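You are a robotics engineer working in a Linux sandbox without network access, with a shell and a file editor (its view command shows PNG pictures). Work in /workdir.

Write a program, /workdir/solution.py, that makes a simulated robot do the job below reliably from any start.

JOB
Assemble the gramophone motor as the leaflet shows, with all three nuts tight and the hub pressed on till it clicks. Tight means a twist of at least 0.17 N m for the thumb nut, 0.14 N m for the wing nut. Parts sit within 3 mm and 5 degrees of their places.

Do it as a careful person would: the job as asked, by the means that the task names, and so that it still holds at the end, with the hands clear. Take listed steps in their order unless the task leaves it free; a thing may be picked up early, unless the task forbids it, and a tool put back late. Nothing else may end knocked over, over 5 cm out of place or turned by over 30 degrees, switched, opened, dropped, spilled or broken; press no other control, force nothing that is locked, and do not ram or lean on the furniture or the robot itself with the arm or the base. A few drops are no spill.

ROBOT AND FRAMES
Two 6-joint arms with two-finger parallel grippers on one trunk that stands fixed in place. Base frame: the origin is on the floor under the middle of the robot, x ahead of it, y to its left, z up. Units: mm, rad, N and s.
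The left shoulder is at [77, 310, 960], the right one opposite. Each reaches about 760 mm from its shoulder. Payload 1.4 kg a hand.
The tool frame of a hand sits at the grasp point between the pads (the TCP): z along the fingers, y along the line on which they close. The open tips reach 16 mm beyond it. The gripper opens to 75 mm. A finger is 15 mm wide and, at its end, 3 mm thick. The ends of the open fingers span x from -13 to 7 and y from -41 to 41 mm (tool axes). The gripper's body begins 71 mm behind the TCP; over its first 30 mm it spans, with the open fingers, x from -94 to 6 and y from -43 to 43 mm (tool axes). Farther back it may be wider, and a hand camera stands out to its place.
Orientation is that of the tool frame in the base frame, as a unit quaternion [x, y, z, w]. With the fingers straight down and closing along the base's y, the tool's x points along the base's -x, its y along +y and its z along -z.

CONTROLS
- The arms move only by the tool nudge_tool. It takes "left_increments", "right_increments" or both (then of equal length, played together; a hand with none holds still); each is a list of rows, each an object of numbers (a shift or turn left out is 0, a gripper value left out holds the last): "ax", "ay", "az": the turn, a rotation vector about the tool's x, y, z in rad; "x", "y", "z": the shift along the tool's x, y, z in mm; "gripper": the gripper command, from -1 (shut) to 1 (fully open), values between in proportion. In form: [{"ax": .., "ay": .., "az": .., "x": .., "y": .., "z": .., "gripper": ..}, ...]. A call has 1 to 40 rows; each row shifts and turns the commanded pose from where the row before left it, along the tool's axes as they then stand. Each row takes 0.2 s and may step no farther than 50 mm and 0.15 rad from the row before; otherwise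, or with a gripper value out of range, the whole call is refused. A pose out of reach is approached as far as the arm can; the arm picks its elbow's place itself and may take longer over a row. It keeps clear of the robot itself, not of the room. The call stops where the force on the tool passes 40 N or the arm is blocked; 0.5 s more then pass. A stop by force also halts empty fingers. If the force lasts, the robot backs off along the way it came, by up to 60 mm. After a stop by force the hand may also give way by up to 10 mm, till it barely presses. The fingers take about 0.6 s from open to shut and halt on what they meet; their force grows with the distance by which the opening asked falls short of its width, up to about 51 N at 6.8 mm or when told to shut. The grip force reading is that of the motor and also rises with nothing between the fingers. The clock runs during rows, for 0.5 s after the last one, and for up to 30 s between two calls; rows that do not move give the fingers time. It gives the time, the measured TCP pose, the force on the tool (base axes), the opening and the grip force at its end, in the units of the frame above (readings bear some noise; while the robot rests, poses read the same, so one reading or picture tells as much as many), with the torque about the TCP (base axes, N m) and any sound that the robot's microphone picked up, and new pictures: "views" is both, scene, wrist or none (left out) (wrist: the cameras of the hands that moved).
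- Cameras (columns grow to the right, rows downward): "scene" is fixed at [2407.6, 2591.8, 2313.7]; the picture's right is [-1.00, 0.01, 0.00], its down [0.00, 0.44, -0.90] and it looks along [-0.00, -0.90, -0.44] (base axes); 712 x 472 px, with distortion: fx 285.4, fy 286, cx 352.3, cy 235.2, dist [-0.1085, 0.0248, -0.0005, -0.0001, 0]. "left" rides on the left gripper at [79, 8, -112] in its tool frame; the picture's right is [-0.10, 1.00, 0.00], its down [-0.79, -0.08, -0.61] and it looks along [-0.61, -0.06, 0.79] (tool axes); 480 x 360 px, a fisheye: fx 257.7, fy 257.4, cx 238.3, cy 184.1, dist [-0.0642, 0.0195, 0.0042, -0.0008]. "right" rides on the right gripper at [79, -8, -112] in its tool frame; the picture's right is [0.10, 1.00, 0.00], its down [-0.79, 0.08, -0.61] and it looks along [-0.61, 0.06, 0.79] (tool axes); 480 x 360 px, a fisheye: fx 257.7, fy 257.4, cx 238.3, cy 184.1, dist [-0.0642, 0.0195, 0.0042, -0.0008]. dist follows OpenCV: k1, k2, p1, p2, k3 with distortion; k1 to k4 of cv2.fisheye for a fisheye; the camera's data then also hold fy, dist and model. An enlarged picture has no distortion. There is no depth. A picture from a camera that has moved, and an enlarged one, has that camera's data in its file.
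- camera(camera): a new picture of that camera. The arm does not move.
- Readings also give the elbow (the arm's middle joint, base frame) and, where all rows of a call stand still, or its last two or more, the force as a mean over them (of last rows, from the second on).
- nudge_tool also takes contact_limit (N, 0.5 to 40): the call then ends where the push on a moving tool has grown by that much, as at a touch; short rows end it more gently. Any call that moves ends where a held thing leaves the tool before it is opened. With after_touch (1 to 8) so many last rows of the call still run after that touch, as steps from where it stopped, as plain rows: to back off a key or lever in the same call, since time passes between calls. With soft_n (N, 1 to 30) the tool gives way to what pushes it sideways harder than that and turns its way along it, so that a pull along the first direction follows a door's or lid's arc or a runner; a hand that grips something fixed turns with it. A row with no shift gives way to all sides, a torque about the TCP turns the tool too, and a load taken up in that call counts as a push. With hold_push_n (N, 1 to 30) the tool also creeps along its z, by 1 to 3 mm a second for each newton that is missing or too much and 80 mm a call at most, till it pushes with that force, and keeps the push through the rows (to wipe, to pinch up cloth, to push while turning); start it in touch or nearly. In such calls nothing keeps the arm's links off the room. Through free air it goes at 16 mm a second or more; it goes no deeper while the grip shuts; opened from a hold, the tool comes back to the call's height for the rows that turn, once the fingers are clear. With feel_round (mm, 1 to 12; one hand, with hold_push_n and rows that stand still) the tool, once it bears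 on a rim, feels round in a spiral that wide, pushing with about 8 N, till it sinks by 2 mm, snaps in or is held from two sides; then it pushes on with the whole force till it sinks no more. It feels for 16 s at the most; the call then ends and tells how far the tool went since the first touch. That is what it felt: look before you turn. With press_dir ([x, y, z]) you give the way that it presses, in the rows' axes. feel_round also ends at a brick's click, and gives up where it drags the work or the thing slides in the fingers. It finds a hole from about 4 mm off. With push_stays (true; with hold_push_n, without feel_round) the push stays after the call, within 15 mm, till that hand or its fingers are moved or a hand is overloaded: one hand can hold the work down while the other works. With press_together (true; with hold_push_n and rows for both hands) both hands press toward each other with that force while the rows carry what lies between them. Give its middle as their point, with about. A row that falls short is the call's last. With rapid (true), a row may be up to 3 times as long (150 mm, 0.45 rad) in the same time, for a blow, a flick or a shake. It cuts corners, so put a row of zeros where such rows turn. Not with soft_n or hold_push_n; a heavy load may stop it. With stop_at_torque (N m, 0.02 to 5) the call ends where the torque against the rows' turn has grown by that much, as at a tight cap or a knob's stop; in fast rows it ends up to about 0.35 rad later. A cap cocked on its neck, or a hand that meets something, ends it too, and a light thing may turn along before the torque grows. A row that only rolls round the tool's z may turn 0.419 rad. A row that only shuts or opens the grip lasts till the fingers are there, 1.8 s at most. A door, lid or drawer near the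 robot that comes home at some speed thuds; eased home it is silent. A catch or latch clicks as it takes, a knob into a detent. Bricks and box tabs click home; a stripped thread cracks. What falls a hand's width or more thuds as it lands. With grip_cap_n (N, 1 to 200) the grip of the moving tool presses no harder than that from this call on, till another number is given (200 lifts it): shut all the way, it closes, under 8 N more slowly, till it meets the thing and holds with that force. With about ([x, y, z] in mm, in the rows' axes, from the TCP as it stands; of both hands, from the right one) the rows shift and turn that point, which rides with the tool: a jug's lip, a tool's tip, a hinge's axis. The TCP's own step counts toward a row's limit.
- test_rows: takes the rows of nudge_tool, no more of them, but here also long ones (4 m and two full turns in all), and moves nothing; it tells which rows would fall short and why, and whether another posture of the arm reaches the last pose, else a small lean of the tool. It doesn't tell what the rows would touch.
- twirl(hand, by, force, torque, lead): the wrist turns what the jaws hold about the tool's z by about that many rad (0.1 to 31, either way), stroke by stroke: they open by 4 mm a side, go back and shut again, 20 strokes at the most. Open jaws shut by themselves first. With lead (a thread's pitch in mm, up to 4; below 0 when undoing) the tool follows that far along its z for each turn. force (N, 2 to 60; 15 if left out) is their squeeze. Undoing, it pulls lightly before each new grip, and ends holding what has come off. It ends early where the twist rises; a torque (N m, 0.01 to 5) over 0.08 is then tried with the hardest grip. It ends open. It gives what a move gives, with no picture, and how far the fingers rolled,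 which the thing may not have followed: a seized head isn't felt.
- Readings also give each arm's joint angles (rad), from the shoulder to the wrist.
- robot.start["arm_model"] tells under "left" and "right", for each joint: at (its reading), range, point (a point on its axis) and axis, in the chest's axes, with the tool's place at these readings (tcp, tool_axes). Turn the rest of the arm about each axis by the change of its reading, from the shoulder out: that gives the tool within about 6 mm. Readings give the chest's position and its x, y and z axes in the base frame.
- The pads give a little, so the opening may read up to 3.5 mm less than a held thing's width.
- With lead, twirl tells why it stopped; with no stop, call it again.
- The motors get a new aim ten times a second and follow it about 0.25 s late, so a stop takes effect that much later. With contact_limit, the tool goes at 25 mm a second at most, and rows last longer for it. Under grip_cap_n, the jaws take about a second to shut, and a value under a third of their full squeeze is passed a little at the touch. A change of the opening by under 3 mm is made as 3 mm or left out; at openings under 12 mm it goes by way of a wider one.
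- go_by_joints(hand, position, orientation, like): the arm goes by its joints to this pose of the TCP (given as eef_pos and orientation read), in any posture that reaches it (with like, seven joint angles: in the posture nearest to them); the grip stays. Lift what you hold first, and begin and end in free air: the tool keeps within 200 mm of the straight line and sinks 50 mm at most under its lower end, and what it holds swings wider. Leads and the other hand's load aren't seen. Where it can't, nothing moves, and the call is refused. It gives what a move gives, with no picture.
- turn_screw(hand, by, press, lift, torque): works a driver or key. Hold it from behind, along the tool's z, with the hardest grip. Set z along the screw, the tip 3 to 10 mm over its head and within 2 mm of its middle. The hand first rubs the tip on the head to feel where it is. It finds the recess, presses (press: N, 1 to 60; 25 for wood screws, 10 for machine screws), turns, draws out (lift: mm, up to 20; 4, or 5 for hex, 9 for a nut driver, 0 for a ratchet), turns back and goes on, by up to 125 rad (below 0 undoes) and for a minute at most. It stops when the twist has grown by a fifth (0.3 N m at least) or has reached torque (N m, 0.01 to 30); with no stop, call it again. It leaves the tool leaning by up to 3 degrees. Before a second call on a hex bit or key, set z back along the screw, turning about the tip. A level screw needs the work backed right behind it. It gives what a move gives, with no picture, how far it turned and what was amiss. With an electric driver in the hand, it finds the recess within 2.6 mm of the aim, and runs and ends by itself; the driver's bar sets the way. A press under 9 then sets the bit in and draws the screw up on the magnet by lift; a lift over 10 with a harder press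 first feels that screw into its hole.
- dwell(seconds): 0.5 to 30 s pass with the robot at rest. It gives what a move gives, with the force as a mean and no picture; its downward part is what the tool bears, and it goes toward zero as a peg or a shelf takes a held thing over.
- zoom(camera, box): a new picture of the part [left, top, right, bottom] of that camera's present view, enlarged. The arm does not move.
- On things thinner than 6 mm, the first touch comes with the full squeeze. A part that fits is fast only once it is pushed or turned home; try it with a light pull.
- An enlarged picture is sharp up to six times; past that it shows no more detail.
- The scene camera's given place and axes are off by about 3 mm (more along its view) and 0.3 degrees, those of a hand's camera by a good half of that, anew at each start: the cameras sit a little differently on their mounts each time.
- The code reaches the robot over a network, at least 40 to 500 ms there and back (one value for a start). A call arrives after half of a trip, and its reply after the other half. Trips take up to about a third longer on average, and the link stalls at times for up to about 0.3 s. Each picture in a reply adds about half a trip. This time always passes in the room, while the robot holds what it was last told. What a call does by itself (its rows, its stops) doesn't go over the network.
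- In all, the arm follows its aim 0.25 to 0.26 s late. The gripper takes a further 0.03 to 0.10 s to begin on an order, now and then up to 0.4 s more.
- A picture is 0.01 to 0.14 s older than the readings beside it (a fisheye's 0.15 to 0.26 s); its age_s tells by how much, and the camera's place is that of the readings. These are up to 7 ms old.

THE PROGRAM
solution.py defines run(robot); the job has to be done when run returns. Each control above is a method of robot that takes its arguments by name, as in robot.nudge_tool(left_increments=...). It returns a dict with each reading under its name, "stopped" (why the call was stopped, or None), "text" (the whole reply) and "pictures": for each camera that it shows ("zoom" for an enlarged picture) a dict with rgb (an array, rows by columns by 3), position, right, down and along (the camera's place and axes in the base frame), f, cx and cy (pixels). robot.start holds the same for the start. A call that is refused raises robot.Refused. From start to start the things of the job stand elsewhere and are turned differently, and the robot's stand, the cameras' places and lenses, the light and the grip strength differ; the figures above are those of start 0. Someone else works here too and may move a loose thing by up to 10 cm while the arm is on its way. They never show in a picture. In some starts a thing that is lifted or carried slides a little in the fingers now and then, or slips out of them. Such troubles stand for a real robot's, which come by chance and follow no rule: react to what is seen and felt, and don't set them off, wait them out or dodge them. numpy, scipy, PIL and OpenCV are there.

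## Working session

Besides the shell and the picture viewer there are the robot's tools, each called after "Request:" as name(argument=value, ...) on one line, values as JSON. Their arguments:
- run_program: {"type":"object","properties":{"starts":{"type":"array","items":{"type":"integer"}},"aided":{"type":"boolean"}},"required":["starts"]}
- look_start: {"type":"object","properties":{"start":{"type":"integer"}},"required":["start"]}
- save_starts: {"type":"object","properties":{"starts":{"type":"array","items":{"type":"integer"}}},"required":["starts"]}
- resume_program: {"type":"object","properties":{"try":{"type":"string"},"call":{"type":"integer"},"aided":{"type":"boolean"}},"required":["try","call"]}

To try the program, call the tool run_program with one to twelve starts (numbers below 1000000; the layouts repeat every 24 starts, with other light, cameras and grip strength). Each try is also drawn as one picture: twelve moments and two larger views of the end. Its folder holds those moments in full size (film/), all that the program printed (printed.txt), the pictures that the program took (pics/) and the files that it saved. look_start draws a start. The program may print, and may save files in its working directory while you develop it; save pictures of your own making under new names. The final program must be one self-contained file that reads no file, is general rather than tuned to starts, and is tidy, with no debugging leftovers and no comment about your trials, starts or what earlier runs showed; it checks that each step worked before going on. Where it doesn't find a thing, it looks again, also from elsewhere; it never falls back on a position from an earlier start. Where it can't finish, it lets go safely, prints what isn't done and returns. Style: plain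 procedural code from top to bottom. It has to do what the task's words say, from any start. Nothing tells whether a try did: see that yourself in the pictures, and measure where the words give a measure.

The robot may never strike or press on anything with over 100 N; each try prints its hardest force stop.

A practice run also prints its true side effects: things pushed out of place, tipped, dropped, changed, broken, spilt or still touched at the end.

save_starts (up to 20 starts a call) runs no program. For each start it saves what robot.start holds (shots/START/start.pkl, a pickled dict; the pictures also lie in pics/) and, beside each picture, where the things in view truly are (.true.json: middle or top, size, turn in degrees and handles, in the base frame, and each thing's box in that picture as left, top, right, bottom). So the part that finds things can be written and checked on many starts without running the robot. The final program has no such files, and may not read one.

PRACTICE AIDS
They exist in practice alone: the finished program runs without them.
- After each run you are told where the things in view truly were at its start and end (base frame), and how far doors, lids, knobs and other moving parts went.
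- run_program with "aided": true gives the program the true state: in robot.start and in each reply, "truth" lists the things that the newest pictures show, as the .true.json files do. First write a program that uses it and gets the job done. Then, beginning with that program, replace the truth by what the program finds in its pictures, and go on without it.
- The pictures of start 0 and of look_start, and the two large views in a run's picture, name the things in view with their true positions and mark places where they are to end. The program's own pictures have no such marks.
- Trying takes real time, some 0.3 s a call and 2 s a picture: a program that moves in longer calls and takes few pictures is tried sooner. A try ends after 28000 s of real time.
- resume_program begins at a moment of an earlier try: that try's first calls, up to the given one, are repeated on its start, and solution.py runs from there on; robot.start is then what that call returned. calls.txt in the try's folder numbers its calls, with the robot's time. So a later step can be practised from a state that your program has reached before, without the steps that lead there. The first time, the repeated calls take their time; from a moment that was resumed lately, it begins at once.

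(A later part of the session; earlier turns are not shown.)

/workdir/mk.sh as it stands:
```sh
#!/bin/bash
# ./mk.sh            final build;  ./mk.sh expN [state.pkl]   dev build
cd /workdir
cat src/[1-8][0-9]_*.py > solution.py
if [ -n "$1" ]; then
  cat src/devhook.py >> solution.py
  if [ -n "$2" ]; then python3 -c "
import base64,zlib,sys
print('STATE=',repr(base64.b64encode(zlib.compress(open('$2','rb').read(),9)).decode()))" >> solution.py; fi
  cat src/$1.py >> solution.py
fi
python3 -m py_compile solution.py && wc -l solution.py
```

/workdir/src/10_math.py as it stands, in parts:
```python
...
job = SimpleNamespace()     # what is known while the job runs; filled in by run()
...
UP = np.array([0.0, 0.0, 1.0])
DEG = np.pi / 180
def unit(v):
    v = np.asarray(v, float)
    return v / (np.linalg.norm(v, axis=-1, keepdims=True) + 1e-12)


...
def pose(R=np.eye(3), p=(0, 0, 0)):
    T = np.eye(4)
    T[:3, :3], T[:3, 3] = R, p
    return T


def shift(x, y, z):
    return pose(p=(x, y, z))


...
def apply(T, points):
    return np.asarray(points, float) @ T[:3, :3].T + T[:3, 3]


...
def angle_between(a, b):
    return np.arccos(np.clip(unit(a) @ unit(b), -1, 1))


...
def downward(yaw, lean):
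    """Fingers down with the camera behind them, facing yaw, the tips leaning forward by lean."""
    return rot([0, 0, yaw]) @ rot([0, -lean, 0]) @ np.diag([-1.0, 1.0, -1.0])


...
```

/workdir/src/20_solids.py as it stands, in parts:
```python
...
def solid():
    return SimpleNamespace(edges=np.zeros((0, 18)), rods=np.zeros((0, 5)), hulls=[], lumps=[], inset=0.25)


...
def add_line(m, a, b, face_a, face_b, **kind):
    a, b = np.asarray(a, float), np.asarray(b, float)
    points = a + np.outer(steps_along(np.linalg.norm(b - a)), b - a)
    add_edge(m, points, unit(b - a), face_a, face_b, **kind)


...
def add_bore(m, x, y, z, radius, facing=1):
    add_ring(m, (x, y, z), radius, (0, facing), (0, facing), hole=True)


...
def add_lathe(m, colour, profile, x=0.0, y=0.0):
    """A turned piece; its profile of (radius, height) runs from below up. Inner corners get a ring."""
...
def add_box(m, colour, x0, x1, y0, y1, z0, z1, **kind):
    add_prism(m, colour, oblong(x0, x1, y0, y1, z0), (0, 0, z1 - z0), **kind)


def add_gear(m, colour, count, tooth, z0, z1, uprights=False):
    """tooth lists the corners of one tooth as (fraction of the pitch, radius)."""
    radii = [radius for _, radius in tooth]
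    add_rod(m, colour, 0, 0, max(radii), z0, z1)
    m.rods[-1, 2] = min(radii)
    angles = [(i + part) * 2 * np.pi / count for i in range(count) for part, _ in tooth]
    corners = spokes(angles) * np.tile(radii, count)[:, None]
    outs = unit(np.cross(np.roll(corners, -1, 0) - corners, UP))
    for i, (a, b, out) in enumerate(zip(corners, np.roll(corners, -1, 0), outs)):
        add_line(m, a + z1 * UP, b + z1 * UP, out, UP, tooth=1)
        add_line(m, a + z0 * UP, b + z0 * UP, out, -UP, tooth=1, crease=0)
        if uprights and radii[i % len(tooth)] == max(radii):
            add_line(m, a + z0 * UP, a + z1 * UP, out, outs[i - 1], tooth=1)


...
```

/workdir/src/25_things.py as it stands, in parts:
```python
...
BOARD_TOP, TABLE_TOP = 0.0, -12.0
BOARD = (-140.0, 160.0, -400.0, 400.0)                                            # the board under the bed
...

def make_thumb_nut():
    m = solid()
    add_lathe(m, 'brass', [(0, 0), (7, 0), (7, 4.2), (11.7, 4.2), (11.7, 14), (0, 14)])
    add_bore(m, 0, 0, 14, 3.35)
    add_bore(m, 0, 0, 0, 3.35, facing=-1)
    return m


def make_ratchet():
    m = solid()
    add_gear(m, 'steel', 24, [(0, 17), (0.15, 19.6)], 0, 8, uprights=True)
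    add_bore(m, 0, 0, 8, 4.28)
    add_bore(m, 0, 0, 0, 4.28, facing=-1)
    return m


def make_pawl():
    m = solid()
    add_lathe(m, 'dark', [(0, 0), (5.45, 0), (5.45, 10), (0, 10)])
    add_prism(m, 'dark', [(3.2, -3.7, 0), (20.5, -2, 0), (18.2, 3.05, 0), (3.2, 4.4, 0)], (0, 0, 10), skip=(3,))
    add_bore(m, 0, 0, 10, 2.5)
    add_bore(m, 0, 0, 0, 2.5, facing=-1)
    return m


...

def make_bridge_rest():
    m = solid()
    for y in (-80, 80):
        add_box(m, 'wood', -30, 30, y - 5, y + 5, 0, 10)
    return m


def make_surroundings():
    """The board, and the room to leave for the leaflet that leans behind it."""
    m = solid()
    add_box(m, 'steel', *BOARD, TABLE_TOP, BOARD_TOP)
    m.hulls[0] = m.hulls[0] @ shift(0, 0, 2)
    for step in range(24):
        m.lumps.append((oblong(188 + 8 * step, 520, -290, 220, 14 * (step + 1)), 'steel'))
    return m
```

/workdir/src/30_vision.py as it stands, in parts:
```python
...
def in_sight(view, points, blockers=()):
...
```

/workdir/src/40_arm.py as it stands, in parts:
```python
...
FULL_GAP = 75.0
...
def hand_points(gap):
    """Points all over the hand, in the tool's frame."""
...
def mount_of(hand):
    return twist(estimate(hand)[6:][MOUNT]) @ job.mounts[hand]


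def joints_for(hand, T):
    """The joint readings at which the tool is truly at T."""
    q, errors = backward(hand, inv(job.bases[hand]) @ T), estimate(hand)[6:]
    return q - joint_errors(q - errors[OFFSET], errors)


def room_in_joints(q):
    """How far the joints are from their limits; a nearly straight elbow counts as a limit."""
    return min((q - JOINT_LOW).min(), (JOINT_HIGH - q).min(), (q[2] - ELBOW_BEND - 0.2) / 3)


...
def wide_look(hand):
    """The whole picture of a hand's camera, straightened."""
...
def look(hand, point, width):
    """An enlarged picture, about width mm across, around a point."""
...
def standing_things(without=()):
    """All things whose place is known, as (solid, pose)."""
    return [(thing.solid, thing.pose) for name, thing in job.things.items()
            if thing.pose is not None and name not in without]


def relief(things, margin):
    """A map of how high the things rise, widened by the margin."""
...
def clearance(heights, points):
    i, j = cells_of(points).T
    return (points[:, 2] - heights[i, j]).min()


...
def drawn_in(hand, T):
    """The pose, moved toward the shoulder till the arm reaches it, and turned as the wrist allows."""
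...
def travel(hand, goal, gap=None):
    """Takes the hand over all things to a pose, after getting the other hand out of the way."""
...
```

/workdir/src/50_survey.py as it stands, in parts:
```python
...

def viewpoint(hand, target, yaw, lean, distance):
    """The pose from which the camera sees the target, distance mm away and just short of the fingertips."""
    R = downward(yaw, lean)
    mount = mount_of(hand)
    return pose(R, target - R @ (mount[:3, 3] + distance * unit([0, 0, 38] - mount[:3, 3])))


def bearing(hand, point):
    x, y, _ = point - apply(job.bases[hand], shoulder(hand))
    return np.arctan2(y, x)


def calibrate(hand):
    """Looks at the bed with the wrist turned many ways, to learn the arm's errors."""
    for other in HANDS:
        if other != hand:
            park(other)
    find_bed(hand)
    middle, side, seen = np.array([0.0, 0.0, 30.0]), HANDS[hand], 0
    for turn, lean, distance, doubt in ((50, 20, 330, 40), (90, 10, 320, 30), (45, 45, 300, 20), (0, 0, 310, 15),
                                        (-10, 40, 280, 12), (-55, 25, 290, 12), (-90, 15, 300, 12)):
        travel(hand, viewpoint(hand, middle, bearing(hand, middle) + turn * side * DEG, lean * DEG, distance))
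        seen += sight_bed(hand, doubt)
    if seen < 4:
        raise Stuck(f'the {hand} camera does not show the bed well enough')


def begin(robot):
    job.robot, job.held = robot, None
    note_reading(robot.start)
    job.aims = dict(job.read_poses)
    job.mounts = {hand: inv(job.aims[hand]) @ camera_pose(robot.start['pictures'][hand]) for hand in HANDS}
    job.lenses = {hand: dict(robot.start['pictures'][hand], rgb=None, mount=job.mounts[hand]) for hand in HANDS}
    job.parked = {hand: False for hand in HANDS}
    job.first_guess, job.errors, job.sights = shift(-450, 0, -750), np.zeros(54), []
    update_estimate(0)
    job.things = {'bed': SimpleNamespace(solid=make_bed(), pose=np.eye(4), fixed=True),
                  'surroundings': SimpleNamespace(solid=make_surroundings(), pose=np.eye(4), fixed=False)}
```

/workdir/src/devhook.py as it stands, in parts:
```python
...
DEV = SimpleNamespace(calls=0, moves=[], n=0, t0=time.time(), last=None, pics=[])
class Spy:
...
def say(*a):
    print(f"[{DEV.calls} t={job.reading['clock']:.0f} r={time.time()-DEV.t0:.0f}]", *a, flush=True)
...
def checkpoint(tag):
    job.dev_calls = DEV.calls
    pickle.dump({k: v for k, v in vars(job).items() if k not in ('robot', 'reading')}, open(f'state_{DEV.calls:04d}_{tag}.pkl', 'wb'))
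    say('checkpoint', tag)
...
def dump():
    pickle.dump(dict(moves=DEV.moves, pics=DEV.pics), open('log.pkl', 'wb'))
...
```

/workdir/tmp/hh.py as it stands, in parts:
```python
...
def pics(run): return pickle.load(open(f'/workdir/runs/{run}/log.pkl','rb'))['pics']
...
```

View /workdir/tmp/m.jpg

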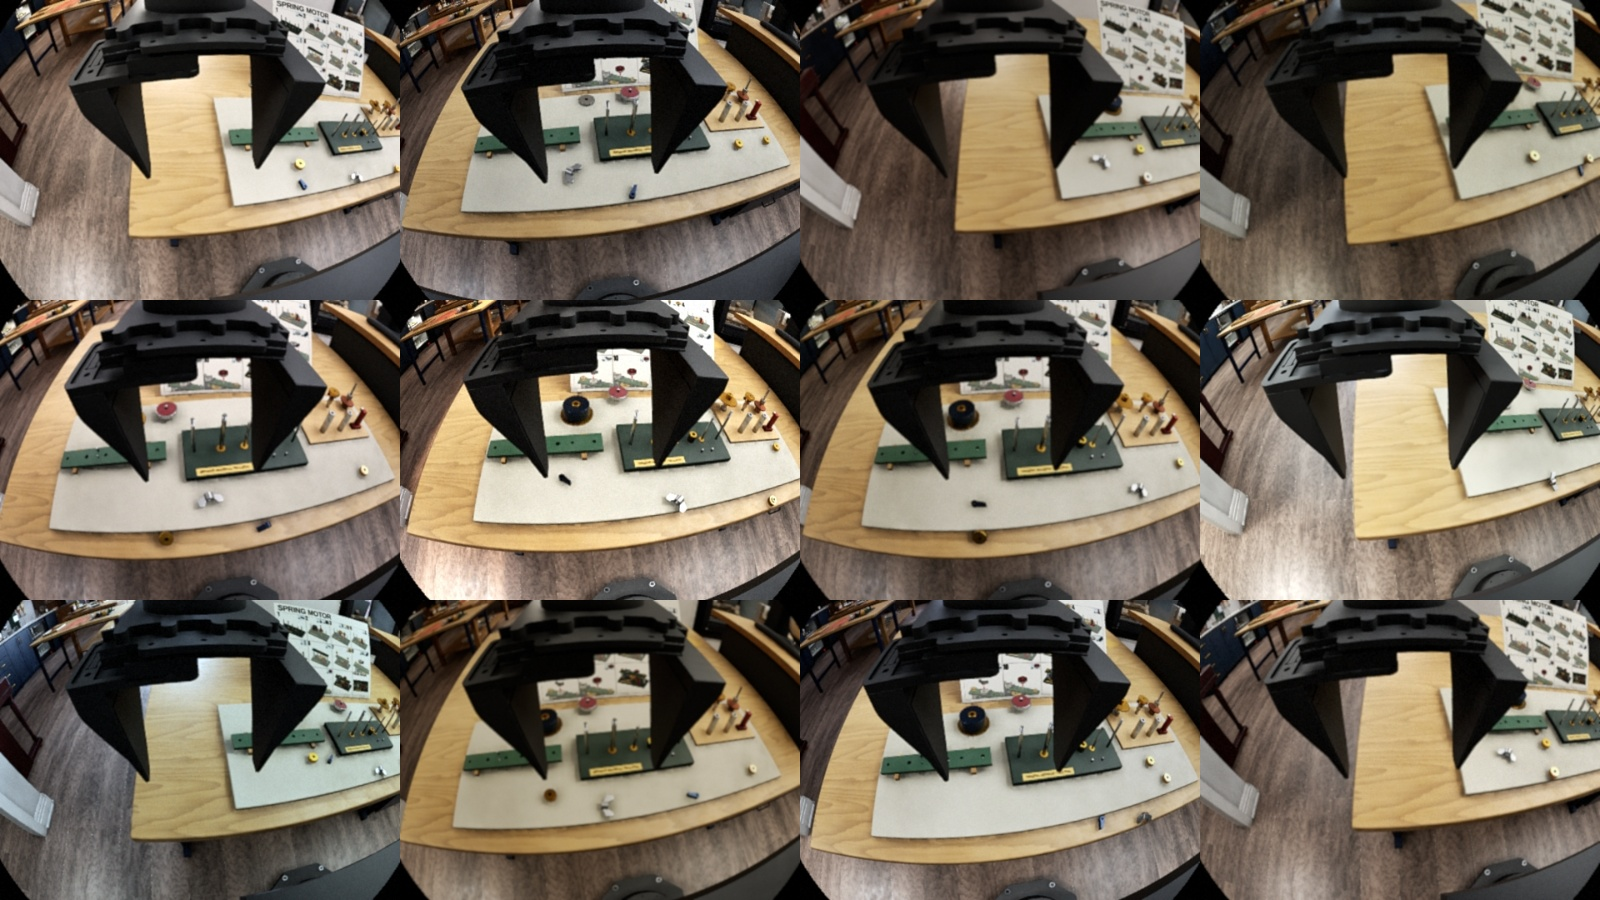

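```bash
cd /workdir && python3 - <<'E'
s=open('src/25_things.py').read()
a=s.index('def make_thumb_nut'); b=s.index('def make_pawl')
s=s[:a]+'''def make_thumb_nut():
    m = solid()
    add_lathe(m, 'brass', [(0, 0), (7, 0), (7, 4.2)])
    add_lathe(m, 'brass', [(11.7, 4.2), (11.7, 13.8)])
    add_gear(m, 'brass', 24, [(-0.4, 11.45), (-0.18, 11.93), (0.18, 11.93), (0.4, 11.45)], 4.2, 13.8)
    add_bore(m, 0, 0, 14, 3.35)
    add_bore(m, 0, 0, 0, 3.35, facing=-1)
    return m


def make_ratchet():
    m = solid()
    add_gear(m, 'steel', 24, [(0, 17.25), (0.2, 20.1)], 0, 8, uprights=True)
    add_bore(m, 0, 0, 8, 4.35)
    add_bore(m, 0, 0, 0, 4.35, facing=-1)
    return m


'''+s[b:]
a=s.index('def make_bridge_rest'); b=s.index('def make_surroundings')
s=s[:a]+'''def make_bridge_rest():
    m = solid()
    for y in (-80, 80):
        add_box(m, 'wood', -30, 30, y - 5, y + 5, 0, 10)
    add_box(m, 'wood', -5, 5, -75, 75, 0, 10)
    return m


'''+s[b:]
open('src/25_things.py','w').write(s)
s=open('src/20_solids.py').read()
s=s.replace("add_line(m, a + z0 * UP, b + z0 * UP, out, -UP, tooth=1, crease=0)","add_line(m, a + z0 * UP, b + z0 * UP, out, -UP, tooth=1)")
open('src/20_solids.py','w').write(s)
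s=open('src/50_survey.py').read()
a=s.index('def viewpoint('); b=s.index('def bearing(')
s=s[:a]+'''def viewpoint(hand, target, yaw, lean, distance):
    """The pose from which the camera sees the target, distance mm away and just short of the fingertips."""
    R = downward(yaw, lean)
    mount = mount_of(hand)
    return pose(R, target - R @ (mount[:3, 3] + distance * unit([0, 0, 45] - mount[:3, 3])))


def look_from(hand, goal):
    """Takes the empty hand to a pose, or to one as near as it reaches that is well over all things."""
    room = clearance(relief(standing_things(), 15), apply(drawn_in(hand, goal), hand_points(FULL_GAP)))
    travel(hand, shift(0, 0, max(0, 20 - room)) @ goal, gap=FULL_GAP)


def look_over(hand, x, y, turn=0.0, distance=290):
    """Takes the camera to where it sees the bench around a point, as steeply as the arm reaches."""
    point = np.array([x, y, BOARD_TOP])
    goals = [viewpoint(hand, point, bearing(hand, point) + turn, lean, distance) for lean in np.arange(-15, 31, 5) * DEG]
    look_from(hand, next((goal for goal in goals if room_in_joints(joints_for(hand, goal)) > 0.03), goals[-1]))


'''+s[b:]
s=s.replace("travel(hand, viewpoint(hand, middle, bearing","look_from(hand, viewpoint(hand, middle, bearing")
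s=s.replace("""fixed=False)}

""","""fixed=False)}
    unknown = solid()
    add_box(unknown, 'steel', *BOARD, 0, 100)
    unknown.hulls = []
    job.things['unexplored'] = SimpleNamespace(solid=unknown, pose=np.eye(4), fixed=False)
""")
open('src/50_survey.py','w').write(s)
E
cat > src/exp19.py <<'E'
def run(robot):
    begin(Spy(robot)); data=[]
    tr={}
    def note():
        t = DEV.last.get('truth') if DEV.last else robot.start['truth']; t = t['things'] if isinstance(t, dict) else t
        for x in t: tr[(x['name'],round(x['centre'][0]/8),round(x['centre'][1]/8))]=x
        return t
    note()
    try:
        for hand,spots in (('left',[(-110,220),(10,270),(170,280),(140,80),(-110,30)]),('right',[(65,-260),(-110,-230),(-110,-30)])):
            calibrate(hand)
            for x,y in spots:
                look_over(hand,x,y)
                v=wide_look(hand); raw=DEV.last['pictures'][hand]['rgb']; t=note()
                say('lookout',x,y,'cam',v.camera[:3,3],'lean',angle_between(v.tool[:3,2],-UP)/DEG)
                DEV.pics[-1].update(tag='wide',raw=raw,rgb=None,spot=(x,y)); w=len(DEV.pics)-1
                Y0=next(a['centre'][1] for a in tr.values() if a['name']=='motor bed')
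                for a in t:
                    if not any(k in a['name'] for k in ('barrel','ratchet','hub','nut','pawl')): continue
                    p=np.array(a['centre'])-[465,Y0,752]
                    if np.hypot(p[0]-x,p[1]-y)<150 and in_sight(v,p[None])[0]:
                        look(hand,p,110); DEV.pics[-1].update(tag='part',truth=a,p=p,wide=w)
                if (x,y) in ((10,270),(65,-260)): look(hand,np.array([x,y,20.]),300); DEV.pics[-1].update(tag='big',spot=(x,y))
        job.truth=list(tr.values()); checkpoint('cal')
    finally:
        DEV.pics=[p for p in DEV.pics if p.get('tag') in('wide','part','big')]; dump()
E
./mk.sh exp19; df -h /workdir | tail -1; du -sh runs
```

```text
1642 solution.py
/dev/vda        252G  2.6G   79G   4% /
788M	runs
```

Request:
run_program(starts=[17,22], aided=true)

```text
start 17: the program ran to its end; ended at 98 s after 68 calls; force stops 0; side effects: none; picture: runs/030_start17/film.png
truly, at the start (base frame, mm): spring barrel middle [585.0, 179.0, 768.0], turned 77.0 degrees; second wheel middle [570.0, -220.0, 788.0], turned -90.0 degrees; turntable spindle middle [570.0, -370.0, 805.0], turned -90.0 degrees; governor middle [570.0, -300.0, 789.0], turned -90.0 degrees; speed brake middle [497.0, -360.0, 790.0], turned -90.0 degrees; pillar middle [490.0, -235.0, 791.0], turned -90.0 degrees; pillar middle [490.0, -295.0, 791.0], turned -90.0 degrees; motor bridge middle [475.0, 233.0, 771.0], turned -90.0 degrees; pawl middle [311.0, -191.0, 745.0], turned 150.0 degrees; ratchet wheel middle [638.0, 296.0, 751.0], turned 2.0 degrees; thumb nut middle [313.0, -70.0, 749.0], turned 165.0 degrees; thumb nut middle [315.0, -113.0, 751.0], turned 21.0 degrees; wing nut middle [332.0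, -27.0, 760.0], turned -164.0 degrees; turntable hub middle [575.0, 65.0, 768.0], turned -90.0 degrees; bridge rest middle [475.0, 233.0, 757.0], turned -90.0 degrees; motor bed middle [465.0, -35.0, 804.0], turned -90.0 degrees
truly, at the end (base frame, mm): spring barrel middle [585.0, 179.0, 768.0], turned 77.0 degrees; second wheel middle [570.0, -220.0, 788.0], turned -90.0 degrees; turntable spindle middle [570.0, -370.0, 805.0], turned -90.0 degrees; governor middle [570.0, -300.0, 789.0], turned -90.0 degrees; speed brake middle [497.0, -360.0, 790.0], turned -90.0 degrees; pillar middle [490.0, -235.0, 791.0], turned -90.0 degrees; pillar middle [490.0, -295.0, 791.0], turned -90.0 degrees; motor bridge middle [475.0, 233.0, 771.0], turned -90.0 degrees; pawl middle [311.0, -191.0, 745.0], turned 150.0 degrees; ratchet wheel middle [638.0, 296.0, 751.0], turned 2.0 degrees; thumb nut middle [313.0, -70.0, 749.0], turned 165.0 degrees; thumb nut middle [315.0, -113.0, 751.0], turned 21.0 degrees; wing nut middle [332.0, -27.0, 760.0], turned -164.0 degrees; turntable hub middle [575.0, 65.0, 768.0], turned -90.0 degrees; motor bed middle [465.0, -35.0, 804.0], turned -90.0 degrees; repair board middle [475.0, -35.0, 746.0], turned -90.0 degrees
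  3.7 -0.1 -0.3 -0.1] F [ 5.2 -6.4  0.4] gap 75.1 
[35 t=48 r=75] lookout -110 30 cam [-171.72  117.49  266.04] lean 5.343304840523083
[40 t=56 r=87] ov10 sight right score 0.61 off [ 3.1  -3.02 -1.45 -0.94  1.09  0.65] resid [ 0.24  0.05  0.61 -0.15  0.72  0.01]
[41 t=56 r=90] ov11 sight right score 0.67 off [-0.57  0.62  1.49 -0.23  0.37 -0.17] resid [-0.18  0.29  0.49 -0.09  0.16 -0.07]
[43 t=61 r=95]   travel miss [-0.6 -0.4 -2.8 -0.4  0.  -0.1] F [-0.1  0.3  1.1] gap 75.1 
[44 t=61 r=96] ov12 sight right score 0.73 off [ 1.37  0.71  5.06  0.46  0.04 -0.17] resid [-0.57  0.15  0.87  0.1   0.3   0.03]
[45 t=65 r=100]   travel miss [11.9  9.3 -0.7 -7.   8.2 -0.6] F [-6.1 -4.5 -1.4] gap 75.1 
[46 t=65 r=102] ov13 sight right score 0.73 off [ 0.93 -1.24  0.39 -0.1   0.06 -0.43] resid [ 0.31 -0.51  0.08 -0.02  0.15 -0.32]
[47 t=69 r=106]   travel miss [-0.  -0.1  0.9 -0.2 -0.3  0.3] F [ 0.6  3.4 -0.7] gap 75.1 
[48 t=69 r=108] ov14 sight right score 0.71 off [ 0.65 -0.09  1.19  0.08 -0.18 -0.09] resid [ 0.2  -0.07  0.11  0.02 -0.02 -0.05]
[49 t=72 r=112]   travel miss [ 1.8 -0.5 -1.  -4.4  7.4  0.1] F [-6.5 -3.7 -2.5] gap 75.1 
[50 t=72 r=114] ov15 sight right score 0.70 off [ 1.44 -0.54  0.68  0.14  0.08 -0.1 ] resid [ 0.88 -0.32  0.26  0.09  0.14 -0.11]
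[51 t=76 r=117]   travel miss [ 1.3 -1.9  0.9 -0.1  0.   0.3] F [ 4.1  1.6 -0.6] gap 75.1 
[52 t=76 r=119] ov16 sight right score 0.63 off [ 1.    0.85 -0.82  0.27 -0.05  0.04] resid [ 0.53  0.44 -0.49  0.19 -0.07  0.05]
[53 t=79 r=122]   travel miss [ 1.4 -0.7 -1.6  0.1  0.2 -0.2] F [-6.9 -0.9 -0.4] gap 75.1 
[54 t=79 r=124] ov17 sight right score 0.72 off [ 0.55  2.48  0.3   0.04 -0.27 -0.08] resid [ 0.05  1.27 -0.26 -0.09 -0.13 -0.05]
[55 t=82 r=128]   travel miss [19.1  7.4 -1.2 -3.7  8.9  0.1] F [-3.8 -0.8 -0.8] gap 75.1 
[56 t=82 r=130] ov18 sight right score 0.73 off [-1.19  1.94 -0.6   0.26 -0.03  0.07] resid [-0.81  1.19 -0.59  0.11 -0.05  0.02]
[57 t=88 r=135]   travel miss [ 0.5 -1.6 -1.1 -0.2 -0.  -0.4] F [-7.2 -0.5 -0.7] gap 75.1 
[58 t=88 r=137] lookout 65 -260 cam [ -62.77 -273.52  261.33] lean 0.20295657873609765
[60 t=91 r=141]   travel miss [-1.  -1.   0.8 -0.1 -0.4 -0.1] F [5.7 0.2 0.2] gap 75.1 
[61 t=91 r=142] lookout -110 -230 cam [-163.72 -249.07  283.8 ] lean 15.386843616076693
[63 t=94 r=147]   travel miss [ 2.1 -0.6 -2.9 -0.2  0.2 -0.1] F [-0.3 -0.5 -0.3] gap 75.1 
[64 t=94 r=148] lookout -110 -30 cam [-168.29  -90.3   281.01] lean 9.743091033748927
[68 t=94 r=154] checkpoint cal

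start 22: the program ran to its end; ended at 75 s after 67 calls; force stops 0; side effects: none; picture: runs/030_start22/film.png
truly, at the start (base frame, mm): spring barrel middle [582.0, 112.0, 768.0], turned 129.0 degrees; second wheel middle [570.0, -220.0, 788.0], turned -90.0 degrees; turntable spindle middle [570.0, -370.0, 805.0], turned -90.0 degrees; governor middle [570.0, -300.0, 789.0], turned -90.0 degrees; speed brake middle [497.0, -360.0, 790.0], turned -90.0 degrees; pillar middle [490.0, -235.0, 791.0], turned -90.0 degrees; pillar middle [490.0, -295.0, 791.0], turned -90.0 degrees; motor bridge middle [475.0, 233.0, 771.0], turned -90.0 degrees; pawl middle [314.0, -244.0, 743.0], turned -71.0 degrees; ratchet wheel middle [637.0, 235.0, 751.0], turned -139.0 degrees; thumb nut middle [312.0, -23.0, 747.0], turned -179.0 degrees; thumb nut middle [410.0, -259.0, 759.0], turned -45.0 degrees; wing nut middle [314.0, 87.0, 750.0], turned -151.0 degrees; turntable hub middle [609.0, -11.0, 768.0], turned 138.0 degrees; motor bed middle [465.0, -35.0, 804.0], turned -90.0 degrees; bridge rest middle [475.0, 233.0, 757.0], turned -90.0 degrees
truly, at the end (base frame, mm): spring barrel middle [582.0, 112.0, 768.0], turned 129.0 degrees; second wheel middle [570.0, -220.0, 788.0], turned -90.0 degrees; turntable spindle middle [570.0, -370.0, 805.0], turned -90.0 degrees; governor middle [570.0, -300.0, 789.0], turned -90.0 degrees; speed brake middle [497.0, -360.0, 790.0], turned -90.0 degrees; pillar middle [490.0, -235.0, 791.0], turned -90.0 degrees; pillar middle [490.0, -295.0, 791.0], turned -90.0 degrees; motor bridge middle [475.0, 233.0, 771.0], turned -90.0 degrees; pawl middle [314.0, -244.0, 743.0], turned -71.0 degrees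; ratchet wheel middle [637.0, 235.0, 751.0], turned -139.0 degrees; thumb nut middle [312.0, -23.0, 747.0], turned -179.0 degrees; thumb nut middle [410.0, -259.0, 759.0], turned -45.0 degrees; wing nut middle [314.0, 87.0, 750.0], turned -151.0 degrees; motor bed middle [465.0, -35.0, 804.0], turned -90.0 degrees; repair board middle [475.0, -35.0, 746.0], turned -90.0 degrees; peg board middle [530.0, -295.0, 767.0], turned -90.0 degrees
iss [ 1.7  0.4  3.8 -0.3 -0.3  0.3] F [ 5.7 -5.8  0. ] gap 75.0 
[35 t=36 r=66] lookout -110 30 cam [-176.43  116.84  265.4 ] lean 5.276744693360976
[40 t=43 r=77] ov10 sight right score 0.66 off [10.65 22.39 10.71  1.39 -4.23  2.99] resid [-0.45  0.09 -0.64  0.02 -1.15 -0.17]
[41 t=43 r=79] ov11 sight right score 0.75 off [ 0.18  0.5   0.61 -0.18 -1.49 -0.42] resid [ 0.11  0.25  0.18 -0.06 -0.56 -0.13]
[43 t=47 r=83]   travel miss [-2.7  0.3  0.4  0.3 -0.6 -0. ] F [ 0.9  1.1 -0.1] gap 75.0 
[44 t=47 r=85] ov12 sight right score 0.74 off [ 0.65  0.75  5.63  0.32 -0.47 -0.25] resid [-0.61  0.26  0.69 -0.01  0.01 -0.05]
[45 t=50 r=88]   travel miss [-2.  -0.1 -2.5 -3.9  4.5 -0.1] F [-2.7 -3.6 -1.2] gap 75.0 
[46 t=50 r=89] ov13 sight right score 0.76 off [ 1.23 -0.87 -0.78  0.07 -0.22 -0.37] resid [ 0.45 -0.44 -0.62  0.05 -0.06 -0.3 ]
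[47 t=53 r=92]   travel miss [-0.7  0.9 -0.1  0.2 -0.3  0.4] F [ 1.1  4.2 -0.5] gap 75.0 
[48 t=53 r=94] ov14 sight right score 0.72 off [-0.41  0.69  1.75 -0.06 -0.56  0.43] resid [-0.28  0.2   0.4   0.03 -0.29  0.43]
[49 t=56 r=98]   travel miss [-0.8  0.1  0.8  0.1  0.2  0.6] F [-7.  -3.5 -3.1] gap 75.0 
[50 t=56 r=99] ov15 sight right score 0.74 off [ 3.36 -1.37  1.49  0.22 -0.28 -0.24] resid [ 1.93 -0.95  0.54  0.1  -0.05 -0.25]
[51 t=59 r=102]   travel miss [-0.9 -2.4  0.5  0.1 -0.3  0.4] F [3.9 2.6 0.7] gap 75.0 
[52 t=59 r=104] ov16 sight right score 0.72 off [-0.93  0.89  1.33  0.47  0.03  0.34] resid [-0.51  0.49  0.37  0.29  0.03  0.22]
[53 t=62 r=107]   travel miss [-0.3 -0.7 -2.9  0.2  0.1  0.3] F [ 2.4  1.1 -0.2] gap 75.0 
[54 t=62 r=108] ov17 sight right score 0.70 off [-1.14  0.64 -0.17  0.3  -0.01  0.32] resid [-0.57  0.37 -0.06  0.19 -0.05  0.24]
[55 t=64 r=111]   travel miss [ 4.5  1.3 -4.  -1.8  3.3  0.5] F [1.6 0.6 0.8] gap 75.0 
[56 t=64 r=113] ov18 sight right score 0.74 off [ 8.43 -4.03 -0.7   0.34 -0.45 -0.46] resid [ 6.57 -3.28 -0.29  0.4  -0.16 -0.39]
[57 t=69 r=118]   travel miss [-0.6 -1.8 -1.3 -0.1  0.2  0. ] F [1.4 0.1 0.3] gap 75.0 
[58 t=69 r=119] lookout 65 -260 cam [ -39.62 -274.24  271.52] lean 4.775853866088291
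[61 t=72 r=124]   travel miss [ 1.   1.2  1.7 -0.4 -0.1  0.3] F [ 5.2  0.1 -0.4] gap 75.0 
[62 t=72 r=125] lookout -110 -230 cam [-164.53 -253.29  282.75] lean 15.122823908796573
[65 t=74 r=129]   travel miss [-1.9 -0.3 -1.4 -0.5  0.1  0.1] F [-3.5 -3.3  0.6] gap 75.0 
[66 t=74 r=130] lookout -110 -30 cam [-142.04  -78.17  285.54] lean 14.51736548679502
[67 t=74 r=131] checkpoint cal
```

Request:
run_program(starts=[4,16], aided=true)

```text
start 4: the program ran to its end; ended at 95 s after 70 calls; force stops 0; side effects: none; picture: runs/031_start4/film.png
truly, at the start (base frame, mm): spring barrel middle [651.0, 140.0, 763.0], turned -109.0 degrees; second wheel middle [570.0, -320.0, 788.0], turned -90.0 degrees; turntable spindle middle [570.0, -470.0, 805.0], turned -90.0 degrees; governor middle [570.0, -400.0, 789.0], turned -90.0 degrees; speed brake middle [497.0, -460.0, 790.0], turned -90.0 degrees; pillar middle [490.0, -335.0, 791.0], turned -90.0 degrees; pillar middle [490.0, -395.0, 791.0], turned -90.0 degrees; motor bridge middle [475.0, 133.0, 771.0], turned -90.0 degrees; pawl middle [341.0, -98.0, 757.0], turned -80.0 degrees; ratchet wheel middle [542.0, 34.0, 756.0], turned 171.0 degrees; thumb nut middle [422.0, -470.0, 759.0], turned 100.0 degrees; thumb nut middle [398.0, -413.0, 759.0], turned -27.0 degrees; wing nut middle [390.0, 159.0, 760.0], turned 77.0 degrees; turntable hub middle [587.0, -78.0, 768.0], turned 28.0 degrees; bridge rest middle [475.0, 133.0, 757.0], turned -90.0 degrees; motor bed middle [465.0, -135.0, 804.0], turned -90.0 degrees
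truly, at the end (base frame, mm): spring barrel middle [651.0, 140.0, 763.0], turned -109.0 degrees; second wheel middle [570.0, -320.0, 788.0], turned -90.0 degrees; turntable spindle middle [570.0, -470.0, 805.0], turned -90.0 degrees; governor middle [570.0, -400.0, 789.0], turned -90.0 degrees; speed brake middle [497.0, -460.0, 790.0], turned -90.0 degrees; pillar middle [490.0, -335.0, 791.0], turned -90.0 degrees; pillar middle [490.0, -395.0, 791.0], turned -90.0 degrees; motor bridge middle [475.0, 133.0, 771.0], turned -90.0 degrees; pawl middle [341.0, -98.0, 757.0], turned -80.0 degrees; ratchet wheel middle [542.0, 34.0, 756.0], turned 171.0 degrees; thumb nut middle [422.0, -470.0, 759.0], turned 100.0 degrees; thumb nut middle [398.0, -413.0, 759.0], turned -27.0 degrees; wing nut middle [390.0, 159.0, 760.0], turned 77.0 degrees; turntable hub middle [587.0, -78.0, 768.0], turned 28.0 degrees; motor bed middle [465.0, -135.0, 804.0], turned -90.0 degrees; repair board middle [475.0, -135.0, 746.0], turned -90.0 degrees
iss [ 0.6 -2.   2.9 -0.2 -0.5 -0.2] F [-4.5  6.6 -2.5] gap 74.9 
[39 t=48 r=85] lookout -110 30 cam [-174.04  147.14  255.63] lean 0.3624164274797069
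[43 t=56 r=96] ov10 sight right score 0.59 off [14.63 17.56 -1.21  3.59 -2.11 -2.83] resid [ 0.02 -0.01 -0.24  0.05 -0.18 -0.02]
[44 t=56 r=98] ov11 sight right score 0.70 off [-0.36  0.56  0.78  0.   -0.32 -0.18] resid [-0.13  0.25  0.28 -0.01 -0.15 -0.07]
[46 t=62 r=102]   travel miss [ 0.1  0.5  1.  -0.2 -0.5 -0.1] F [1.3 1.  0.3] gap 74.9 
[47 t=62 r=104] ov12 sight right score 0.67 off [ 1.04  1.37  1.27  0.19 -0.13 -0.09] resid [-0.72  0.38  1.09  0.1   0.12  0.04]
[48 t=65 r=108]   travel miss [-0.4 -0.8  0.2  0.2  0.4 -0.2] F [5.3 3.1 0.4] gap 74.9 
[49 t=65 r=109] ov13 sight right score 0.73 off [-0.11 -0.56  1.89 -0.25 -0.04 -0.21] resid [-0.14 -0.17  0.73 -0.1  -0.01 -0.14]
[50 t=68 r=113]   travel miss [-0.6  0.1  1.8 -0.  -0.2  0.3] F [ 2.3  3.7 -0.6] gap 74.9 
[51 t=68 r=115] ov14 sight right score 0.69 off [ 0.53  0.52  3.16  0.27 -0.43  0.14] resid [-0.27  0.13  0.69  0.14  0.01  0.21]
[52 t=72 r=119]   travel miss [ 0.  -0.3 -1.5  0.1  0.3  0.1] F [4.6 1.3 1. ] gap 74.9 
[53 t=72 r=120] ov15 sight right score 0.70 off [-0.96  1.06 -0.84  0.22  0.03  0.09] resid [-0.29  0.49 -0.48  0.16 -0.03  0.03]
[54 t=75 r=124]   travel miss [-0.5  0.3  0.8  0.3 -0.4  0.2] F [2.9 1.6 0.8] gap 74.9 
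[55 t=75 r=126] ov16 sight right score 0.74 off [-1.14  1.55 -2.98  0.12  0.34 -0.01] resid [-0.05  0.72 -0.18  0.03  0.01  0.08]
[56 t=79 r=129]   travel miss [1.  0.2 0.  0.3 0.4 0.2] F [-2.7  0.4 -0.6] gap 74.9 
[57 t=79 r=131] ov17 sight right score 0.67 off [ 0.34  1.52 -0.4  -0.09  0.23 -0.11] resid [ 0.17  0.88 -0.41 -0.09  0.18 -0.08]
[58 t=82 r=134]   travel miss [-0.9 -0.4 -0.7 -0.1  0.4  0.4] F [6.1 0.4 0. ] gap 74.9 
[59 t=82 r=136] ov18 sight right score 0.72 off [-1.05  1.59 -0.96  0.47 -0.21  0.04] resid [-0.73  1.07 -0.87  0.28 -0.14 -0.  ]
[60 t=87 r=142]   travel miss [-0.9 -0.6 -1.8  0.1  0.3 -0.2] F [ 4.9 -0.9  0.6] gap 74.9 
[61 t=87 r=143] lookout 65 -260 cam [ -63.83 -244.89  260.36] lean 0.28364524154910703
[65 t=91 r=149]   travel miss [-1.  -1.6  0.4 -0.1 -0.3 -0.4] F [ 4.7 -1.7 -0.2] gap 74.9 
[66 t=91 r=151] lookout -110 -230 cam [-167.17 -227.63  283.69] lean 15.348234903706537
[68 t=94 r=155]   travel miss [-1.4 -0.1  0.5 -0.1  0.3  0.3] F [ 1.9  1.9 -0.1] gap 74.9 
[69 t=94 r=156] lookout -110 -30 cam [-156.31  -64.93  283.09] lean 14.746502590293318
[70 t=94 r=157] checkpoint cal

start 16: the program ran to its end; ended at 74 s after 66 calls; force stops 0; side effects: none; picture: runs/031_start16/film.png
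truly, at the start (base frame, mm): spring barrel middle [596.0, 240.0, 768.0], turned -122.0 degrees; second wheel middle [570.0, -120.0, 788.0], turned -90.0 degrees; turntable spindle middle [570.0, -270.0, 805.0], turned -90.0 degrees; governor middle [570.0, -200.0, 789.0], turned -90.0 degrees; speed brake middle [498.0, -260.0, 790.0], turned -90.0 degrees; pillar middle [490.0, -135.0, 791.0], turned -90.0 degrees; pillar middle [490.0, -195.0, 791.0], turned -90.0 degrees; motor bridge middle [475.0, 333.0, 771.0], turned -90.0 degrees; pawl middle [397.0, 393.0, 757.0], turned 65.0 degrees; ratchet wheel middle [619.0, 396.0, 756.0], turned 178.0 degrees; thumb nut middle [334.0, -94.0, 759.0], turned 97.0 degrees; thumb nut middle [339.0, -198.0, 759.0], turned 9.0 degrees; wing nut middle [532.0, 445.0, 760.0], turned -100.0 degrees; turntable hub middle [589.0, 134.0, 768.0], turned -173.0 degrees; bridge rest middle [475.0, 333.0, 757.0], turned -90.0 degrees; motor bed middle [465.0, 65.0, 804.0], turned -90.0 degrees
truly, at the end (base frame, mm): spring barrel middle [596.0, 240.0, 768.0], turned -122.0 degrees; second wheel middle [570.0, -120.0, 788.0], turned -90.0 degrees; turntable spindle middle [570.0, -270.0, 805.0], turned -90.0 degrees; governor middle [570.0, -200.0, 789.0], turned -90.0 degrees; speed brake middle [498.0, -260.0, 790.0], turned -90.0 degrees; pillar middle [490.0, -135.0, 791.0], turned -90.0 degrees; pillar middle [490.0, -195.0, 791.0], turned -90.0 degrees; motor bridge middle [475.0, 333.0, 771.0], turned -90.0 degrees; pawl middle [397.0, 393.0, 757.0], turned 65.0 degrees; ratchet wheel middle [619.0, 396.0, 756.0], turned 178.0 degrees; thumb nut middle [334.0, -94.0, 759.0], turned 97.0 degrees; thumb nut middle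 [339.0, -198.0, 759.0], turned 9.0 degrees; wing nut middle [532.0, 445.0, 760.0], turned -100.0 degrees; motor bed middle [465.0, 65.0, 804.0], turned -90.0 degrees; repair board middle [475.0, 65.0, 746.0], turned -90.0 degrees; peg board middle [530.0, -195.0, 767.0], turned -90.0 degrees
 miss [-2.1 -0.2  1.6  0.2 -0.1  0.1] F [ 3.1 -2.5  0.2] gap 74.9 
[37 t=37 r=69] lookout -110 30 cam [-169.2    88.27  275.95] lean 10.029208718153
[40 t=42 r=78] ov10 sight right score 0.62 off [ 1.63 16.75  6.79  1.09 -3.71  2.52] resid [-0.41  0.12 -1.34  0.26 -1.27 -0.11]
[41 t=42 r=81] ov11 sight right score 0.69 off [-0.25  0.4   1.08  0.07 -1.15 -0.12] resid [-0.02  0.27  0.21  0.07 -0.39 -0.03]
[43 t=46 r=84]   travel miss [-0.1  0.4 -0.7 -0.3 -0.2 -0.1] F [3.5 5.1 2.3] gap 74.9 
[44 t=46 r=86] ov12 sight right score 0.72 off [ 0.35 -0.93  9.19  0.39 -0.24 -0.36] resid [-0.43 -0.01  0.61  0.02  0.12 -0.09]
[45 t=49 r=89]   travel miss [42.6 55.6  0.3 -4.7  3.9 -0.3] F [-1.6 -2.6 -1.2] gap 74.9 
[46 t=49 r=90] ov13 sight right score 0.69 off [ 0.22 -0.68 -0.05  0.05  0.37 -0.33] resid [ 0.16 -0.28 -0.09  0.05  0.31 -0.25]
[47 t=52 r=93]   travel miss [-0.3 -0.4  2.6  0.6 -0.3  0.4] F [1.2 3.2 0.6] gap 74.9 
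[48 t=52 r=95] ov14 sight right score 0.71 off [-0.89 -0.16  2.7  -0.26 -0.37 -0.39] resid [-0.67  0.01  0.6  -0.17 -0.06 -0.22]
[49 t=56 r=98]   travel miss [39.3 32.1  1.7 -4.6  5.6 -0.2] F [-6.6 -5.5 -3.1] gap 74.9 
[50 t=56 r=99] ov15 sight right score 0.71 off [ 0.83 -0.08 -0.32  0.16 -0.08  0.07] resid [ 0.44 -0.03 -0.34  0.11 -0.02  0.05]
[51 t=58 r=103]   travel miss [ 1.  -1.   2.7  0.4 -0.4  0.1] F [3.6 2.1 0.1] gap 74.9 
[52 t=58 r=104] ov16 sight right score 0.67 off [ 3.64  1.58  1.6   0.08 -0.34  0.44] resid [ 1.12  0.79 -0.55  0.03  0.11  0.37]
[53 t=61 r=107]   travel miss [ 0.6 -0.3  0.2 -0.1  0.4  0.3] F [-4.4 -2.9 -1.2] gap 74.9 
[54 t=61 r=108] ov17 sight right score 0.70 off [ 0.97  0.09  0.76  0.03 -0.58 -0.25] resid [ 0.46 -0.05  0.34 -0.03 -0.36 -0.19]
[55 t=64 r=111]   travel miss [59.  38.5  3.2 -3.6  5.7 -0.1] F [3.4 1.7 0.6] gap 74.9 
[56 t=64 r=113] ov18 sight right score 0.73 off [-1.4   1.56 -0.59  0.39 -0.18 -0.07] resid [-0.95  1.03 -0.6   0.22 -0.21 -0.09]
[57 t=68 r=118]   travel miss [ 0.5 -0.6 -0.9 -0.2 -0.  -0.3] F [-4.7 -0.8 -0.8] gap 74.9 
[58 t=68 r=119] lookout 65 -260 cam [ -57.61 -303.64  260.1 ] lean 0.32045392461511085
[60 t=71 r=122]   travel miss [-0.3 -0.1  2.6 -0.1 -0.2  0.3] F [ 3.8  3.2 -1.2] gap 74.9 
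[61 t=71 r=124] lookout -110 -230 cam [-155.03 -268.02  281.22] lean 15.132859954596807
[64 t=73 r=128]   travel miss [-1.1  1.3  1.2 -0.2  0.1  0.2] F [-0.7  0.7  0.7] gap 74.9 
[65 t=73 r=129] lookout -110 -30 cam [-168.03 -121.26  267.74] lean 4.6217570497642075
[66 t=73 r=130] checkpoint cal
```

```bash
cd /workdir; ls -ld --time-style=full-iso runs/03*; for r in runs/03*; do ls -l --time-style=full-iso $r/printed.txt $r/ov_001.jpg; done
```

```text
drwxr-xr-x 4 agent agent 4096 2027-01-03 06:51:15.724780769 +0000 runs/030_start17
drwxr-xr-x 4 agent agent 4096 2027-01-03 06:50:50.432781905 +0000 runs/030_start22
drwxr-xr-x 4 agent agent 4096 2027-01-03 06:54:04.432773193 +0000 runs/031_start16
drwxr-xr-x 4 agent agent 4096 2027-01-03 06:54:31.020771999 +0000 runs/031_start4
-rw-r--r-- 1 agent agent 163048 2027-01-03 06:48:38.494885763 +0000 runs/030_start17/ov_001.jpg
-rw-r--r-- 1 agent agent   5010 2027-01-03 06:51:05.991842653 +0000 runs/030_start17/printed.txt
-rw-r--r-- 1 agent agent 148959 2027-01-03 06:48:36.158579844 +0000 runs/030_start22/ov_001.jpg
-rw-r--r-- 1 agent agent   4996 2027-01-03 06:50:42.027908946 +0000 runs/030_start22/printed.txt
-rw-r--r-- 1 agent agent 172650 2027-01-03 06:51:52.288779127 +0000 runs/031_start16/ov_001.jpg
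-rw-r--r-- 1 agent agent   4969 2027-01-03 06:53:55.489995855 +0000 runs/031_start16/printed.txt
-rw-r--r-- 1 agent agent 146627 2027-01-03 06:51:57.916778874 +0000 runs/031_start4/ov_001.jpg
-rw-r--r-- 1 agent agent   5011 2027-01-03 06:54:21.949063736 +0000 runs/031_start4/printed.txt
```

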